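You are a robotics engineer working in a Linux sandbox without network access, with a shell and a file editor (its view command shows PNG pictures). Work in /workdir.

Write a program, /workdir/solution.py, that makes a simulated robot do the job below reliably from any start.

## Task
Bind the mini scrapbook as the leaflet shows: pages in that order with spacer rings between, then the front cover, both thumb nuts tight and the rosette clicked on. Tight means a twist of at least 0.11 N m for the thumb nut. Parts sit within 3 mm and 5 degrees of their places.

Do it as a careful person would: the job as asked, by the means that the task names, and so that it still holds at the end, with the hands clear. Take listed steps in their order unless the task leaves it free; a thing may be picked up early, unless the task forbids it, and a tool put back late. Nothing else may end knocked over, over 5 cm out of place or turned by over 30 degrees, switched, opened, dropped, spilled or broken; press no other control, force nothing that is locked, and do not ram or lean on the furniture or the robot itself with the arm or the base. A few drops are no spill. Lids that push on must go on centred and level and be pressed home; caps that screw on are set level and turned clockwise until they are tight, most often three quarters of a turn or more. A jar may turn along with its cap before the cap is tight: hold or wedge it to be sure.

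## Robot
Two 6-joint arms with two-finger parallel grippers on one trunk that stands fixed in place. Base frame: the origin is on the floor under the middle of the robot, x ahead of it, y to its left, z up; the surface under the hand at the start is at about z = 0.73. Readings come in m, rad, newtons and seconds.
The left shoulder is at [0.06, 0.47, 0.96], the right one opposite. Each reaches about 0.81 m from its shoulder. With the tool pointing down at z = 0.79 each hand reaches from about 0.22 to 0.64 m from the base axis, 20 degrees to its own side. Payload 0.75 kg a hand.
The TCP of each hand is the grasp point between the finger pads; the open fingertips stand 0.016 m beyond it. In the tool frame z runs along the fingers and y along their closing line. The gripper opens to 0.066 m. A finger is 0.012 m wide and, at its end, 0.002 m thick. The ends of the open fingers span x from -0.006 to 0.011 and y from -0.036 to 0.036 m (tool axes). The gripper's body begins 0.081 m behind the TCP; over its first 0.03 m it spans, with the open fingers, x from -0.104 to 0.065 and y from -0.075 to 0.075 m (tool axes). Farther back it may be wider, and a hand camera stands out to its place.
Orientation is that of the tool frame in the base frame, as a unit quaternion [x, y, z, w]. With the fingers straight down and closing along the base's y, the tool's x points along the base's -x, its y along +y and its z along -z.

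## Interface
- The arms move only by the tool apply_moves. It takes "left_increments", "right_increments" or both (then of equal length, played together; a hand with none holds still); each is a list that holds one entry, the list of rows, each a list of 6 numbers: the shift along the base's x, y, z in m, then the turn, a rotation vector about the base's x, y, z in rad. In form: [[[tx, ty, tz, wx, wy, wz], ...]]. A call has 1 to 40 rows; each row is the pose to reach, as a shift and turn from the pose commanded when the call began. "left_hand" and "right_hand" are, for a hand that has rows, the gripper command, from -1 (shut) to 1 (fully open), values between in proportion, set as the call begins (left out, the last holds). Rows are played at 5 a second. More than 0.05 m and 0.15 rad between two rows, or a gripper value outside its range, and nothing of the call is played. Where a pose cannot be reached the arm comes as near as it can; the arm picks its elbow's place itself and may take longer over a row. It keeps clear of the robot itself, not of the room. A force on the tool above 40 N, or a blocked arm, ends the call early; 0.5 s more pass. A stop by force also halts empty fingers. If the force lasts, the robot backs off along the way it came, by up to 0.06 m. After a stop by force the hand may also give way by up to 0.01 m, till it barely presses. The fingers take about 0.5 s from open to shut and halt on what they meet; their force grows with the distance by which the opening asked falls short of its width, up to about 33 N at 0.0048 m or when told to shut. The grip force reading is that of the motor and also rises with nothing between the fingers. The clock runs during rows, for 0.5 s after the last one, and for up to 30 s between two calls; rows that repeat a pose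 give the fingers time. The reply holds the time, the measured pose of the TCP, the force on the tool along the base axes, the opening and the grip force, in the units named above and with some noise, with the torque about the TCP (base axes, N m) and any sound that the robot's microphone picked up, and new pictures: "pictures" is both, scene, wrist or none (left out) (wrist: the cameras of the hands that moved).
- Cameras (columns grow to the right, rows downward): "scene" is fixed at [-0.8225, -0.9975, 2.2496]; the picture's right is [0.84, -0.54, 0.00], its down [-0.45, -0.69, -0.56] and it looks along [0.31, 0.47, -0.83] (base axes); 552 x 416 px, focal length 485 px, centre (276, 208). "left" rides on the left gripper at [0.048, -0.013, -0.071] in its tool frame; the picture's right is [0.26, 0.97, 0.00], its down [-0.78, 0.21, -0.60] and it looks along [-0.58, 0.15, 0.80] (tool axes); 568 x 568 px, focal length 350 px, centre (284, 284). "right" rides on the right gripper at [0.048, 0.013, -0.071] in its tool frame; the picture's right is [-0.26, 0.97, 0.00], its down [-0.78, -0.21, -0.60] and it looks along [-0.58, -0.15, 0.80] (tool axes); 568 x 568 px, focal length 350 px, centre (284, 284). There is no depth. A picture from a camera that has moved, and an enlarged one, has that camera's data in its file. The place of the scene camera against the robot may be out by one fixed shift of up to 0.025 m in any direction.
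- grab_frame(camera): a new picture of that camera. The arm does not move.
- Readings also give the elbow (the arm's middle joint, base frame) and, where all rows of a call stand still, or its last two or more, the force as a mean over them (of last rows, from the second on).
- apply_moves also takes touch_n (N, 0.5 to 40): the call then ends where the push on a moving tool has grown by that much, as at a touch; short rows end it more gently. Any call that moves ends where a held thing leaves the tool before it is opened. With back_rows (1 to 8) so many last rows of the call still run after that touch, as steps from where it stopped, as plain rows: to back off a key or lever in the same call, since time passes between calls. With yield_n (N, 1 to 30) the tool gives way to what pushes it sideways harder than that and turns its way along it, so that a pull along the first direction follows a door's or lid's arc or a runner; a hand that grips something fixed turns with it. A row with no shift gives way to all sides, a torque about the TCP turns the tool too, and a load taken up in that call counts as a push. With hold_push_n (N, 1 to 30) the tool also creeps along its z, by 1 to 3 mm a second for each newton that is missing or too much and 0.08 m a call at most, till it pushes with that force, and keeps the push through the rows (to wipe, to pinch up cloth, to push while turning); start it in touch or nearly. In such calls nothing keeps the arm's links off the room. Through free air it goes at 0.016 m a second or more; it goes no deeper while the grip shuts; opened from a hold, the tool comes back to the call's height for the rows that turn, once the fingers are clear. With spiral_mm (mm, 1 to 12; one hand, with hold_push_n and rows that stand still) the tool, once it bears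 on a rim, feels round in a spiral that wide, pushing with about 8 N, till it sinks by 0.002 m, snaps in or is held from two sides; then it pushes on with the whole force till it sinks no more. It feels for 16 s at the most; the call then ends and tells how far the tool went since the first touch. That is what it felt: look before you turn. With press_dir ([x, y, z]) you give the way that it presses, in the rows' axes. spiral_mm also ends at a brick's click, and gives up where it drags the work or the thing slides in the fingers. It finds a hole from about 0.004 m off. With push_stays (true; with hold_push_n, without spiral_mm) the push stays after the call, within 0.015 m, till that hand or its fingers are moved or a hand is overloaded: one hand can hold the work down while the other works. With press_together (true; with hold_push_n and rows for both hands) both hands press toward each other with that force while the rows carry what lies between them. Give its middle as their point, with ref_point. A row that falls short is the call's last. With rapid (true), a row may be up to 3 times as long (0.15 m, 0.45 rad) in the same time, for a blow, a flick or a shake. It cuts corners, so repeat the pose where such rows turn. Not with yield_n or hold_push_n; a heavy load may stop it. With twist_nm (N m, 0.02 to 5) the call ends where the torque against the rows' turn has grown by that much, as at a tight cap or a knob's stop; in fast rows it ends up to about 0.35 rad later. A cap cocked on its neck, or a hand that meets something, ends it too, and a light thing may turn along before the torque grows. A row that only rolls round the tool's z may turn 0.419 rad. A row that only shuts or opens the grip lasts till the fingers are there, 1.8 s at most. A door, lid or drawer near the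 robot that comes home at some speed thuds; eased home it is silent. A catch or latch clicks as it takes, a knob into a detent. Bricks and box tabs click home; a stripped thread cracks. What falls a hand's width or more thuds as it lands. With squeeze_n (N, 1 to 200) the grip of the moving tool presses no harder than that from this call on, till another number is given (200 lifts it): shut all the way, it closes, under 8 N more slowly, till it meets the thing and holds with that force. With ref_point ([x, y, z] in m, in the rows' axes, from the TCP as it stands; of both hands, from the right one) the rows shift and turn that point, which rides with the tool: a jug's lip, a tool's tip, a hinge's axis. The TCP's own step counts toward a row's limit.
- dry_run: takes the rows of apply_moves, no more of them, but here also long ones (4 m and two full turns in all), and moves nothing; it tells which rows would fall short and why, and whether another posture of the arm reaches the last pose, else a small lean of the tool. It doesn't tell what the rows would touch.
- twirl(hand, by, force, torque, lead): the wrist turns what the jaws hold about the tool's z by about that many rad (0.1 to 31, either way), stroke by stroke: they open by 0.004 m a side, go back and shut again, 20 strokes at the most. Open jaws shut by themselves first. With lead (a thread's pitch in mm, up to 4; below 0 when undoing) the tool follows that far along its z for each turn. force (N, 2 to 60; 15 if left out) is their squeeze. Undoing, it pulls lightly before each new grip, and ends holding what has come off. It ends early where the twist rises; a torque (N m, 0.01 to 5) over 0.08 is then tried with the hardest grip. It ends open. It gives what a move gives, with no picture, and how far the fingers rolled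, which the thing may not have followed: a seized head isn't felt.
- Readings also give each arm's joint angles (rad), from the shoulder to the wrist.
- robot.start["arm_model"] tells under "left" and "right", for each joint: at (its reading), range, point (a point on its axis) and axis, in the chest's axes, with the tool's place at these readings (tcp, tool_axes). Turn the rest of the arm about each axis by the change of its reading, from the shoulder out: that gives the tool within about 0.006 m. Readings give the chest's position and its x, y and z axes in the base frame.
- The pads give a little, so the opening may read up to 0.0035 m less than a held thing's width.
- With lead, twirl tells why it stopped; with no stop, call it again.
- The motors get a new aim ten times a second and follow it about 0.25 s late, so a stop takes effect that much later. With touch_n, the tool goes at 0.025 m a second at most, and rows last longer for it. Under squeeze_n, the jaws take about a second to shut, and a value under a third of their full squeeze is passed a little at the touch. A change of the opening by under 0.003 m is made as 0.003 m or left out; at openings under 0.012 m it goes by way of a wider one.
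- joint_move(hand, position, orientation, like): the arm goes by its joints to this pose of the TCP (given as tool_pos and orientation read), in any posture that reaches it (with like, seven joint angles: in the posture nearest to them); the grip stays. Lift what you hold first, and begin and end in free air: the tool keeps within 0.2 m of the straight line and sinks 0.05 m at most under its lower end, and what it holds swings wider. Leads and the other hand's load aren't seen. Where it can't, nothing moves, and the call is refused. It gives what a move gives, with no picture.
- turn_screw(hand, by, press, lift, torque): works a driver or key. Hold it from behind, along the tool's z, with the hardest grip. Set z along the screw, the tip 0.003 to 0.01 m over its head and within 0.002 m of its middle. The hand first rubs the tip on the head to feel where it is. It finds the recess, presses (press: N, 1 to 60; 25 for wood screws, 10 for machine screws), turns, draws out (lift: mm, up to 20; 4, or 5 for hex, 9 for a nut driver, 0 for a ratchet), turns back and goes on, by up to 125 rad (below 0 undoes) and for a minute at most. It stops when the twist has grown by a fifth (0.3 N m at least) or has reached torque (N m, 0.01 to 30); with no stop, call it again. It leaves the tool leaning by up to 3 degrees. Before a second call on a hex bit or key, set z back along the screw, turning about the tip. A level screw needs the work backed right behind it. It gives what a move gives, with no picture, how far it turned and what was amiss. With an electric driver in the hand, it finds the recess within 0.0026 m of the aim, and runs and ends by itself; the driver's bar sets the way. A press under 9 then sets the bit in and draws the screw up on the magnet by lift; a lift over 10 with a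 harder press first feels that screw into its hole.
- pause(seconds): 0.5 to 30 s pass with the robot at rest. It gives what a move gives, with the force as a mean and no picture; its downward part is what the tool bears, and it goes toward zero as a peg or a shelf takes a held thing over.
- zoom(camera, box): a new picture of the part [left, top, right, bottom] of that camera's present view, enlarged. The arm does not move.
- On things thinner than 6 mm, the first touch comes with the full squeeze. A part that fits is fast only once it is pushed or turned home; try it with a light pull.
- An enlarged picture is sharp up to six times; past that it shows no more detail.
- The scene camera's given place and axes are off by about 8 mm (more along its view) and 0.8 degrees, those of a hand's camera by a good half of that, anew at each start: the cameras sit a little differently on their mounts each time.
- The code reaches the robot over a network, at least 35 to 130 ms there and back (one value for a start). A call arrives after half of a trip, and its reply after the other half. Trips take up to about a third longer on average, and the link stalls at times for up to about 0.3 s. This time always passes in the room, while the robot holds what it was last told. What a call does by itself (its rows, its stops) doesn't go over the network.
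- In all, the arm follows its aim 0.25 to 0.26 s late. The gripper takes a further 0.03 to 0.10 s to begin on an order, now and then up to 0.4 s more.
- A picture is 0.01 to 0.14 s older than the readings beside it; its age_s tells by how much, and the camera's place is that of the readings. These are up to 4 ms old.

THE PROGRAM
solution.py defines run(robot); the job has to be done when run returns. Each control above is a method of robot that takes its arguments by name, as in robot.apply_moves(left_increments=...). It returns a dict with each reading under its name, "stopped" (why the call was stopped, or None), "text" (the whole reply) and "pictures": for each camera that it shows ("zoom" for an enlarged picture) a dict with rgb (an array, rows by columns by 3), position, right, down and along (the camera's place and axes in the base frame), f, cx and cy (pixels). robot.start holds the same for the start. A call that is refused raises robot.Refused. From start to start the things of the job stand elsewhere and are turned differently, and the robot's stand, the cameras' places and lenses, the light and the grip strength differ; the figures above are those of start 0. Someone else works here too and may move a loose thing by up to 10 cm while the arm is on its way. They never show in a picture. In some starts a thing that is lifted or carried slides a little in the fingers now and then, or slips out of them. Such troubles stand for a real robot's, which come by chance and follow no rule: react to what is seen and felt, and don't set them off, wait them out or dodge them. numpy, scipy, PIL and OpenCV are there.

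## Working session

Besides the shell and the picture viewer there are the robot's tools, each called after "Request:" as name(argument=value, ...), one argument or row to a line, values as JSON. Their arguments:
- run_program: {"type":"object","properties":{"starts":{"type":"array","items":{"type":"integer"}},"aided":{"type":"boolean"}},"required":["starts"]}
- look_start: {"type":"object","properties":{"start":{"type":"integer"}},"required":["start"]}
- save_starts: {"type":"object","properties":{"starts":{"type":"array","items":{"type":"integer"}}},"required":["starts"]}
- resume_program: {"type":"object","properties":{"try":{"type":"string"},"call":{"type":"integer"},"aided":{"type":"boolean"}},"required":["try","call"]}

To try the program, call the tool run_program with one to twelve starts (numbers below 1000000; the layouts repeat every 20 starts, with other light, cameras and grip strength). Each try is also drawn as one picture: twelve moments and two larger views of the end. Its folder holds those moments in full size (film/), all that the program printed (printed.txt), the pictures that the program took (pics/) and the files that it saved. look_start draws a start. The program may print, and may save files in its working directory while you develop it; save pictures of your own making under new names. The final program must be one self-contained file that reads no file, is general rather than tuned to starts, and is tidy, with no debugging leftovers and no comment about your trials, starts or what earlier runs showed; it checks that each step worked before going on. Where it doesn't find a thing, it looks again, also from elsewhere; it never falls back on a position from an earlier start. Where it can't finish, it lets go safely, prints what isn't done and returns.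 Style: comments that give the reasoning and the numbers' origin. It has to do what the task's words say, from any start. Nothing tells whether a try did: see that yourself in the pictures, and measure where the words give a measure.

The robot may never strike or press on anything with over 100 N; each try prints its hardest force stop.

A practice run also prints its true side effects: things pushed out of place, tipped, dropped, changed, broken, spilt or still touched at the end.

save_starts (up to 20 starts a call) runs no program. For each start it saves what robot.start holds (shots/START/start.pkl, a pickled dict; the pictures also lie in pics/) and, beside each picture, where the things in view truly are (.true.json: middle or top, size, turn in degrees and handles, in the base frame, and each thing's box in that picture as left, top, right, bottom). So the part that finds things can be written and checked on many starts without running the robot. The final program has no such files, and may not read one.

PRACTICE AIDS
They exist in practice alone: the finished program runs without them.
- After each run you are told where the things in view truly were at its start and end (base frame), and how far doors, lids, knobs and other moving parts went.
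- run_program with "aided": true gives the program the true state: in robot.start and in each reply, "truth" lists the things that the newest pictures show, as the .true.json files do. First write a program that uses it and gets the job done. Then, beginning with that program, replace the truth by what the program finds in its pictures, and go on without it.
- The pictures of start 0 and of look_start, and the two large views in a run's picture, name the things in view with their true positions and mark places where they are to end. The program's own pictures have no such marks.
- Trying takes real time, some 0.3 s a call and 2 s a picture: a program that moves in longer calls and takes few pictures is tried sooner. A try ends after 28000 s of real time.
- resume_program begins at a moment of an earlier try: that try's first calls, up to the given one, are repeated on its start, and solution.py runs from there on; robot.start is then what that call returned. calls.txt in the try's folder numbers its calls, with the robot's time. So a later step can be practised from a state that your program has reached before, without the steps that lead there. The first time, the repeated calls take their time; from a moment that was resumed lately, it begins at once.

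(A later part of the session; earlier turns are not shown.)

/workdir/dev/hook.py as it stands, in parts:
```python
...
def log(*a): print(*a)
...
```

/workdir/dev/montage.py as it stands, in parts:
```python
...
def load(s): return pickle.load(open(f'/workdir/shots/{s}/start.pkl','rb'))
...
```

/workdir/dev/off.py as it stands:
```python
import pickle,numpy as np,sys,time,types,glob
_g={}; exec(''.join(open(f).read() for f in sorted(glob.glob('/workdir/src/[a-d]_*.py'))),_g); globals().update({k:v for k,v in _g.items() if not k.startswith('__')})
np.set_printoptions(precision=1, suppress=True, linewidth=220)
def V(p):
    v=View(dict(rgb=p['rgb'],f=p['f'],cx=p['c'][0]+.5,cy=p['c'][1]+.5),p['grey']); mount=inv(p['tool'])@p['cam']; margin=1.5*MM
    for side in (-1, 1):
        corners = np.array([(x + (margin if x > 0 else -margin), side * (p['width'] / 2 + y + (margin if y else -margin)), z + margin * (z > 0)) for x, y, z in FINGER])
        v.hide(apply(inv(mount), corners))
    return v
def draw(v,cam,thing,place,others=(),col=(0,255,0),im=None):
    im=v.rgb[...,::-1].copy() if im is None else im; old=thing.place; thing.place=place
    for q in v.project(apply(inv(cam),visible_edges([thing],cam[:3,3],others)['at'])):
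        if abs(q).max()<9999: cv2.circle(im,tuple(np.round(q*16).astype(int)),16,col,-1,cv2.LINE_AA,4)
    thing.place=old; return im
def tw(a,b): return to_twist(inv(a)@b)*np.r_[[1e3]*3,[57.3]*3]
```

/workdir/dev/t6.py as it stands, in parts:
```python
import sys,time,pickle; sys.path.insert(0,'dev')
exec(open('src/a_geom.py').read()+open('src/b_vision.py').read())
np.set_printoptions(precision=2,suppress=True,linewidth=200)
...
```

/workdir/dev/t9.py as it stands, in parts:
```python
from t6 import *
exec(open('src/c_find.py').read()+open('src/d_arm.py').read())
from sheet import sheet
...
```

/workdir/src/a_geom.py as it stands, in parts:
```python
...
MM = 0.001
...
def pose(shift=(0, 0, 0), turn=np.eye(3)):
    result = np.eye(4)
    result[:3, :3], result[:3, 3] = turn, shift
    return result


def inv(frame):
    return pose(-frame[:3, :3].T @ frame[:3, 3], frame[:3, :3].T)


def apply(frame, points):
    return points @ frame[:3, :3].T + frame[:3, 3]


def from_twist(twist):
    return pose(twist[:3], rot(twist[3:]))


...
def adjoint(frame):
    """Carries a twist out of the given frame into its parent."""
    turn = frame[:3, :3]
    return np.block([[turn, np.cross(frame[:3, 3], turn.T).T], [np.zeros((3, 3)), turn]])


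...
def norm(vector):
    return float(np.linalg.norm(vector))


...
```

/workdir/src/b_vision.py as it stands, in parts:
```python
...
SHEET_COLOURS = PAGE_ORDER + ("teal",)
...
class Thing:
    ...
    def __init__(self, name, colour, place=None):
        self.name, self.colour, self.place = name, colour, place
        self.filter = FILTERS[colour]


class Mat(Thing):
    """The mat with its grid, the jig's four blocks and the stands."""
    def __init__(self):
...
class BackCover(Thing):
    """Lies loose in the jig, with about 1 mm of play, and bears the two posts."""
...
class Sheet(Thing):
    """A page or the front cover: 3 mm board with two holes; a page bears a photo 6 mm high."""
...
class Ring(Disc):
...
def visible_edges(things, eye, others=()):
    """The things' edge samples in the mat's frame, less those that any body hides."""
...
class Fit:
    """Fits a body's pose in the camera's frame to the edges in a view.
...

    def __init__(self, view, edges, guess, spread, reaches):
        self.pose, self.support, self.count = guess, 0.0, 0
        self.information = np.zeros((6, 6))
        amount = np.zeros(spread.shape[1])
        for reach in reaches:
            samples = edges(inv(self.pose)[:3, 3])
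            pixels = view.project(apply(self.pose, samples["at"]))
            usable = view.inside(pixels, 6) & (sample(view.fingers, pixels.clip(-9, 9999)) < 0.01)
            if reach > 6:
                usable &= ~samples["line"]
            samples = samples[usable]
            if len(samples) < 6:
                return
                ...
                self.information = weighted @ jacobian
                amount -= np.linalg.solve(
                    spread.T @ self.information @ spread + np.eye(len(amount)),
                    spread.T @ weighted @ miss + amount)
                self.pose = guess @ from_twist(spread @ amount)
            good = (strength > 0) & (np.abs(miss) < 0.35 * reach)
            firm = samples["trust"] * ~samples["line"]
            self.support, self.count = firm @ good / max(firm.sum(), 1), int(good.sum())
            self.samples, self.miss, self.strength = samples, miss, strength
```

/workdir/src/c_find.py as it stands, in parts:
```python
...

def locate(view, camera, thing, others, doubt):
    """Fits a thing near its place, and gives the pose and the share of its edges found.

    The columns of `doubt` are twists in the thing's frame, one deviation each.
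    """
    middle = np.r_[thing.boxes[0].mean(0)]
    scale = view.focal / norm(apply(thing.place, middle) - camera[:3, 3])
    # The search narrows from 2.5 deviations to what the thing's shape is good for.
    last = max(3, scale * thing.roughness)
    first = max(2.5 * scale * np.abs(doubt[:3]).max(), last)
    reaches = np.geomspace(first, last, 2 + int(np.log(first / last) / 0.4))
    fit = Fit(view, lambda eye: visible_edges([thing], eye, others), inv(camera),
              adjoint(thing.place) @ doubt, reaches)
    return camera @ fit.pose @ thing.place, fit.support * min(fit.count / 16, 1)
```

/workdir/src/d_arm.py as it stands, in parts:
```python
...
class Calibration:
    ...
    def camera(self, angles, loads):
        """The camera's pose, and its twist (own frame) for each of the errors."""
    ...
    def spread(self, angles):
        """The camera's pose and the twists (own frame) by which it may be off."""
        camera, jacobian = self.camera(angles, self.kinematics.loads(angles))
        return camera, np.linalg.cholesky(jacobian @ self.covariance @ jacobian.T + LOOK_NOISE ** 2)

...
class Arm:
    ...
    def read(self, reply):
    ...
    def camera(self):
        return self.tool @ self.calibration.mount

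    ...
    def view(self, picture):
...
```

```bash
cd /workdir; python3 - <<'E'
s=open('src/c_find.py').read()
i=s.index('def locate')
s=s[:i]+'''STARTS = sorted(((i, j) for i in range(-2, 3) for j in range(-2, 3)), key=norm)[:21]


def locate(view, camera, thing, others, doubt):
    """Fits a thing near its place, and gives the pose and the share of its edges found.

    The columns of `doubt` are twists in the thing's frame, one deviation each. A wide
    search would latch on to other edges, so narrow ones start out along the first two.
    """
    scale = view.focal / norm(apply(thing.place, thing.boxes[0].mean(0)) - camera[:3, 3])
    last = max(3, scale * thing.roughness)
    first = max(0.8 * scale * norm(doubt[:3, 0]), 1.5 * last)
    reaches = np.geomspace(first, last, 3 + int(np.log(first / last) / 0.5))
    best = -1, thing.place
    for start in STARTS:
        fit = Fit(view, lambda eye: visible_edges([thing], eye, others), inv(camera),
                  adjoint(thing.place) @ doubt, reaches, start)
        support = fit.support * min(fit.count / 16, 1)
        if support > best[0] + 0.03:
            best = support, camera @ fit.pose @ thing.place
        if support > 0.85:
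            break
    return best[::-1]


def doubts(shifts, turns):
    """Independent deviations along and about the three axes, from mm and degrees."""
    return np.diag(np.r_[np.multiply(shifts, MM), np.radians(turns)])


'''
open('src/c_find.py','w').write(s)
s=open('src/b_vision.py').read()
s=s.replace('''    def __init__(self, view, edges, guess, spread, reaches):
        self.pose, self.support, self.count = guess, 0.0, 0
        self.information = np.zeros((6, 6))
        amount = np.zeros(spread.shape[1])
''','''    def __init__(self, view, edges, guess, spread, reaches, start=(0, 0)):
        amount = np.r_[start, np.zeros(4)]
        self.pose, self.support, self.count = guess @ from_twist(spread @ amount), 0.0, 0
        self.information = np.zeros((6, 6))
''').replace('''            self.samples, self.miss, self.strength = samples, miss, strength
''','')
open('src/b_vision.py','w').write(s)
E
cat > dev/t16.py <<'E'
exec(open('/workdir/dev/off.py').read())
P=pickle.load(open('runs/019_start0/pics.pkl','rb')); rng=np.random.default_rng(0)
mat=Mat(); back=BackCover(); book=[]; n=0; cols=list(SHEET_COLOURS)
def trial(v,cam,th,oth,doubt,N=8):
    p0=th.place; q0,s0=locate(v,cam,th,oth,doubt); E=[];S=[]; t0=time.time()
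    for _ in range(N):
        a=rng.normal(size=6)*.3; a[:2]=rng.uniform(-1.7,1.7,2); a[np.abs(doubt).max(0).argmax()]=rng.uniform(-1.7,1.7)
        th.place=q0@from_twist(doubt@a); q,s=locate(v,cam,th,oth,doubt); E.append(norm(apply(q,th.key)-apply(q0,th.key))*1e3); S.append(s*10)
    th.place=p0; return q0,'%.2f %s err %s sup %s %.2fs'%(s0,tw(p0@pose(th.key),q0@pose(th.key)),np.array(E),np.array(S).astype(int),(time.time()-t0)/N)
for k,p in enumerate(P):
    v=V(p); cam=p['cam']; tag=p['tag']
    if tag=='pre':
        th=Sheet(cols[n//3]) if n%3==0 else Ring(None); n+=1; th.place=p['place']
        q,r=trial(v,cam,th,[mat],doubts((3,3,.5),(1,1,3)))
        if k in (9,18,23,32,37,46,51):
            e=Ring(th.place@pose([-.05,0,0])); r+=' empty %.2f'%locate(v,cam,e,[mat],doubts((3,3,.5),(1,1,3)))[1]
    elif tag in('hoverz','in') or tag=='hover' and isinstance(th,Sheet):
        th.place=p['tool']@p['held']; L=inv(p['held']); pad=pose([.0035,0,.010])
        q,r=trial(v,cam,th,[],(adjoint(L@pad)@doubts((2,.2,2),(.5,5,.5)))[:,[0,2,1,3,4,5]])
    else: continue
    print(k,p['side'][0],tag,th.name[:4],r)
E
python3 dev/t16.py
```

```text
0 r pre pink 1.00 [ 0.1 -0.  -0.4 -0.1  0.1 -0. ] err [0. 0. 0. 0. 0. 0. 0. 0.] sup [10 10 10 10 10 10 10 10] 0.05s
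1 r hover pink 0.76 [-0.1  0.5  0.3  0.1 -0.1  0.6] err [0.  0.  0.  0.1 0.1 0.  0.  0. ] sup [7 7 7 7 7 7 7 7] 0.22s
2 r in pink 0.90 [-0.   0.7  0.2  0.5 -0.4  0.2] err [0.  0.1 0.1 0.1 0.  0.  0.  0. ] sup [9 9 9 9 9 9 9 8] 0.02s
4 r pre spac 0.97 [ 0.  -0.1  0.1  0.3 -0.2 -0. ] err [0.  0.2 0.1 0.2 0.2 0.  0.2 0.2] sup [9 9 9 9 9 9 9 9] 0.04s
6 r hoverz spac 1.00 [-0.1 -0.2  0.2 -0.2  0.1  0. ] err [0.  0.  0.1 0.  0.  0.  0.  0. ] sup [10 10 10 10 10 10 10 10] 0.03s
7 r in spac 1.00 [-0.2 -0.2  0.2 -0.1  0.   0. ] err [0.  0.1 0.  0.  0.1 0.1 0.  0. ] sup [10 10 10 10 10 10 10 10] 0.02s
9 l pre spac 0.98 [ 0.5 -0.3  0.1 -0.2 -0.3 -0. ] err [0.3 0.1 0.2 0.3 0.  0.2 0.1 0.1] sup [ 9  9  9 10  9  9 10  9] 0.04s empty 0.01
11 l hoverz spac 0.94 [-0.3  0.3 -0.3  0.1 -0.1 -0. ] err [0.3 0.  0.  0.1 0.3 0.  0.2 0.1] sup [9 9 9 9 9 9 9 9] 0.01s
12 l in spac 1.00 [-0.3  0.4 -0.3  0.1 -0.  -0. ] err [0.5 0.2 0.2 0.7 0.2 0.1 0.4 0.1] sup [10 10 10 10 10  9 10 10] 0.02s
14 l pre yell 0.97 [-0.  -0.2 -0.4 -0.1  0.   0.1] err [0. 0. 0. 0. 0. 0. 0. 0.] sup [9 9 9 9 9 9 9 9] 0.05s
15 l hover yell 0.88 [-0.3 -0.1 -0.6 -0.1  0.2  0.2] err [0.  0.1 0.1 0.1 0.1 0.2 0.1 0.1] sup [8 8 8 8 8 8 8 9] 0.04s
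16 l in yell 0.93 [-0.3 -0.4 -0.8 -0.1 -0.2  0.1] err [0.1 0.1 6.1 0.1 0.1 0.1 0.1 0.1] sup [9 8 6 8 8 8 8 8] 0.04s
18 l pre spac 0.97 [ 0.  -0.   0.1 -0.3 -0.2  0. ] err [0.2 0.  0.1 0.1 0.1 0.  0.  0. ] sup [9 9 9 9 9 9 9 9] 0.03s empty 0.18
20 l hoverz spac 0.93 [ 0.1 -0.7 -0.1  0.1  0.1 -0. ] err [0.  0.1 0.1 0.1 0.  0.2 0.1 0.2] sup [9 9 9 9 9 9 9 9] 0.01s
21 l in spac 0.86 [ 0.2 -0.8 -0.2  0.2 -0.1 -0. ] err [0.1 0.2 0.1 0.3 0.1 0.2 0.1 0.1] sup [8 8 8 8 8 8 8 8] 0.02s
23 r pre spac 0.94 [ 0.1  0.1  0.   0.2 -0.1 -0. ] err [0.2 0.1 0.2 0.1 0.  0.  0.2 0.1] sup [9 9 9 9 9 9 9 9] 0.05s empty 0.17
25 r hoverz spac 0.95 [-0.2 -0.4  0.4 -0.2  0.2  0. ] err [0.2 0.1 0.1 0.  0.  0.1 0.  0.1] sup [ 9 10  9 10 10 10 10  9] 0.02s
26 r in spac 0.98 [-0.3 -0.5  0.5 -0.4  0.1  0. ] err [0.2 0.1 0.3 0.1 0.1 0.  0.1 0.1] sup [ 9 10  9  9  9  9  9  9] 0.02s
28 r pre gree 1.00 [-0.1 -0.1 -0.4 -0.1  0.1  0. ] err [0. 0. 0. 0. 0. 0. 0. 0.] sup [10 10 10 10 10 10 10 10] 0.07s
29 r hover gree 0.84 [ 0.1 -0.2 -0.  -0.2  0.2 -0.2] err [0.1 0.  0.1 0.1 0.  0.  0.4 0. ] sup [8 8 8 8 8 8 8 8] 0.21s
30 r in gree 0.88 [-0.  -0.  -0.2  0.4  0.2 -0.5] err [0.  0.  0.1 0.  0.  0.  0.1 0. ] sup [8 8 8 8 9 8 8 8] 0.01s
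32 r pre spac 0.99 [ 0.1  0.3 -0.  -0.  -0.1  0. ] err [0.  0.1 0.1 0.1 0.  0.1 0.1 0. ] sup [ 9  9  9  9  9  9  9 10] 0.04s empty 0.00
34 r hoverz spac 1.00 [-0.   0.1 -1.   0.1  0.4  0. ] err [0.1 0.  0.1 0.1 0.1 0.  0.1 0.1] sup [10 10 10 10 10 10 10 10] 0.02s
35 r in spac 0.98 [-0.1  0.1 -0.9  0.1  0.5  0. ] err [0.  0.  0.  0.1 0.  0.1 0.1 0.1] sup [9 9 9 9 9 9 9 9] 0.03s
37 l pre spac 0.98 [ 0.3 -0.1 -0.1 -0.  -0.1  0. ] err [0.1 0.1 0.2 0.3 0.2 0.2 0.2 0.1] sup [9 9 9 9 9 9 9 9] 0.04s empty 0.00
39 l hoverz spac 0.93 [-0.1 -0.2 -1.5  0.1 -0.  -0. ] err [0.  0.1 0.3 0.  0.  0.  0.  0.2] sup [9 9 9 9 9 9 9 9] 0.02s
40 l in spac 1.00 [-0.2 -0.2 -1.4  0.1  0.1 -0. ] err [0.2 0.  0.1 0.  0.  0.2 0.2 0.1] sup [9 9 9 9 9 9 9 9] 0.02s
42 l pre blue 1.00 [-0.1  0.1 -0.2 -0.  -0.  -0. ] err [0. 0. 0. 0. 0. 0. 0. 0.] sup [10 10 10 10 10 10 10 10] 0.09s
43 l hover blue 0.91 [-0.2 -0.6 -0.3 -0.4  0.4 -0.3] err [6.3 0.1 0.  0.1 9.2 0.  0.  3.4] sup [6 9 8 8 6 9 9 6] 0.11s
44 l in blue 0.88 [-0.3 -0.6 -0.3 -0.3  0.2 -0.3] err [0.1 0.  0.1 0.  0.1 0.  0.1 0. ] sup [8 8 8 8 8 8 8 8] 0.04s
46 l pre spac 1.00 [ 0.2  0.  -0.1  0.1  0.1 -0. ] err [0.2 0.  0.2 0.1 0.2 0.  0.  0.1] sup [10 10 10 10 10 10  9 10] 0.05s empty 0.00
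48 l hoverz spac 0.93 [ 0.2 -0.3 -0.2  0.2  0.4  0. ] err [0.  0.3 0.2 0.2 0.  0.2 0.2 0. ] sup [9 9 9 9 9 9 9 9] 0.02s
49 l in spac 1.00 [ 0.1 -0.3 -1.2  0.2  0.3  0. ] err [0.1 0.  0.2 0.4 0.  0.1 0.1 0. ] sup [10 10 10 10 10 10 10 10] 0.02s
51 r pre spac 0.95 [-0.1  0.3 -0.  -0.  -0.   0. ] err [0.  0.1 0.1 0.  0.2 0.1 0.2 0.1] sup [9 9 9 9 9 9 9 9] 0.05s empty 0.00
53 r hoverz spac 0.89 [ 0.2  0.2 -0.9  0.1  0.2  0. ] err [0.  0.1 0.1 0.  0.1 0.1 0.1 0. ] sup [8 8 8 8 8 8 8 8] 0.03s
54 r in spac 0.93 [ 0.1  0.1 -0.8  0.1  0.5  0. ] err [0.  0.1 0.1 0.  0.4 0.1 0.  0. ] sup [9 9 9 9 9 9 9 9] 0.02s
56 r pre purp 1.00 [ 0.2  0.5 -0.7 -0.   0.1  0. ] err [0. 0. 0. 0. 0. 0. 0. 0.] sup [10 10 10 10 10 10 10 10] 0.04s
57 r hover purp 0.98 [-0.  -0.1  0.2  2.2  0.5  1.1] err [0.1 0.5 0.5 0.1 0.5 0.2 0.1 0.5] sup [9 9 9 9 9 9 9 9] 0.01s
58 r in purp 0.92 [-0.   0.5 -0.2  4.3  0.2  0. ] err [0.  0.  0.1 0.  0.  0.  0.  0. ] sup [9 9 9 9 9 9 9 9] 0.02s
60 r pre spac 0.99 [ 0.2  0.2 -0.2  0.1  0.3  0. ] err [0.  0.1 0.1 0.2 0.1 0.  0.3 0.1] sup [ 9  9  9 10  9  9 10  9] 0.04s
62 r hoverz spac 1.00 [ 0.3  0.2 -1.3  0.3 -0.1  0. ] err [0.1 0.1 0.  0.  0.1 0.  0.  0. ] sup [10 10 10 10 10 10 10 10] 0.02s
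63 r in spac 1.00 [ 0.1  0.2 -1.1  0.1  0.4  0. ] err [0.2 0.1 0.  0.1 0.2 0.  0.1 0.3] sup [10  9 10 10 10 10 10  9] 0.01s
65 l pre spac 0.99 [ 0.3 -0.4  0.   0.   0.  -0. ] err [0.  0.1 0.1 0.3 0.1 0.1 0.  0.2] sup [10  9 10  9  9  9  9  9] 0.03s
67 l hoverz spac 0.86 [-0.  -0.2 -0.1  0.2  0.3 -0. ] err [0.3 0.3 0.2 0.3 0.1 0.3 0.1 0.1] sup [8 8 8 8 8 8 8 8] 0.02s
68 l in spac 1.00 [-0.2 -0.2  0.   0.2  0.4 -0. ] err [0.2 0.2 0.4 0.2 0.1 0.1 0.1 0.3] sup [9 9 9 9 9 9 9 9] 0.02s
70 l pre fron 0.95 [-0.  -0.2 -0.5 -0.1 -0.   0.1] err [0. 0. 0. 0. 0. 0. 0. 0.] sup [9 9 9 9 9 9 9 9] 0.03s
71 l hover fron 0.87 [-0.2 -1.  -0.8 -0.4  0.4  0.2] err [6.5 0.3 5.1 1.3 1.6 1.7 1.7 0.3] sup [5 5 7 4 7 6 7 5] 0.21s
72 l in fron 0.85 [-0.2 -1.  -0.8 -0.4  0.3  0.2] err [2.4 0.2 4.6 1.1 0.5 2.2 0.4 0.1] sup [6 8 5 5 7 6 8 8] 0.16s
```

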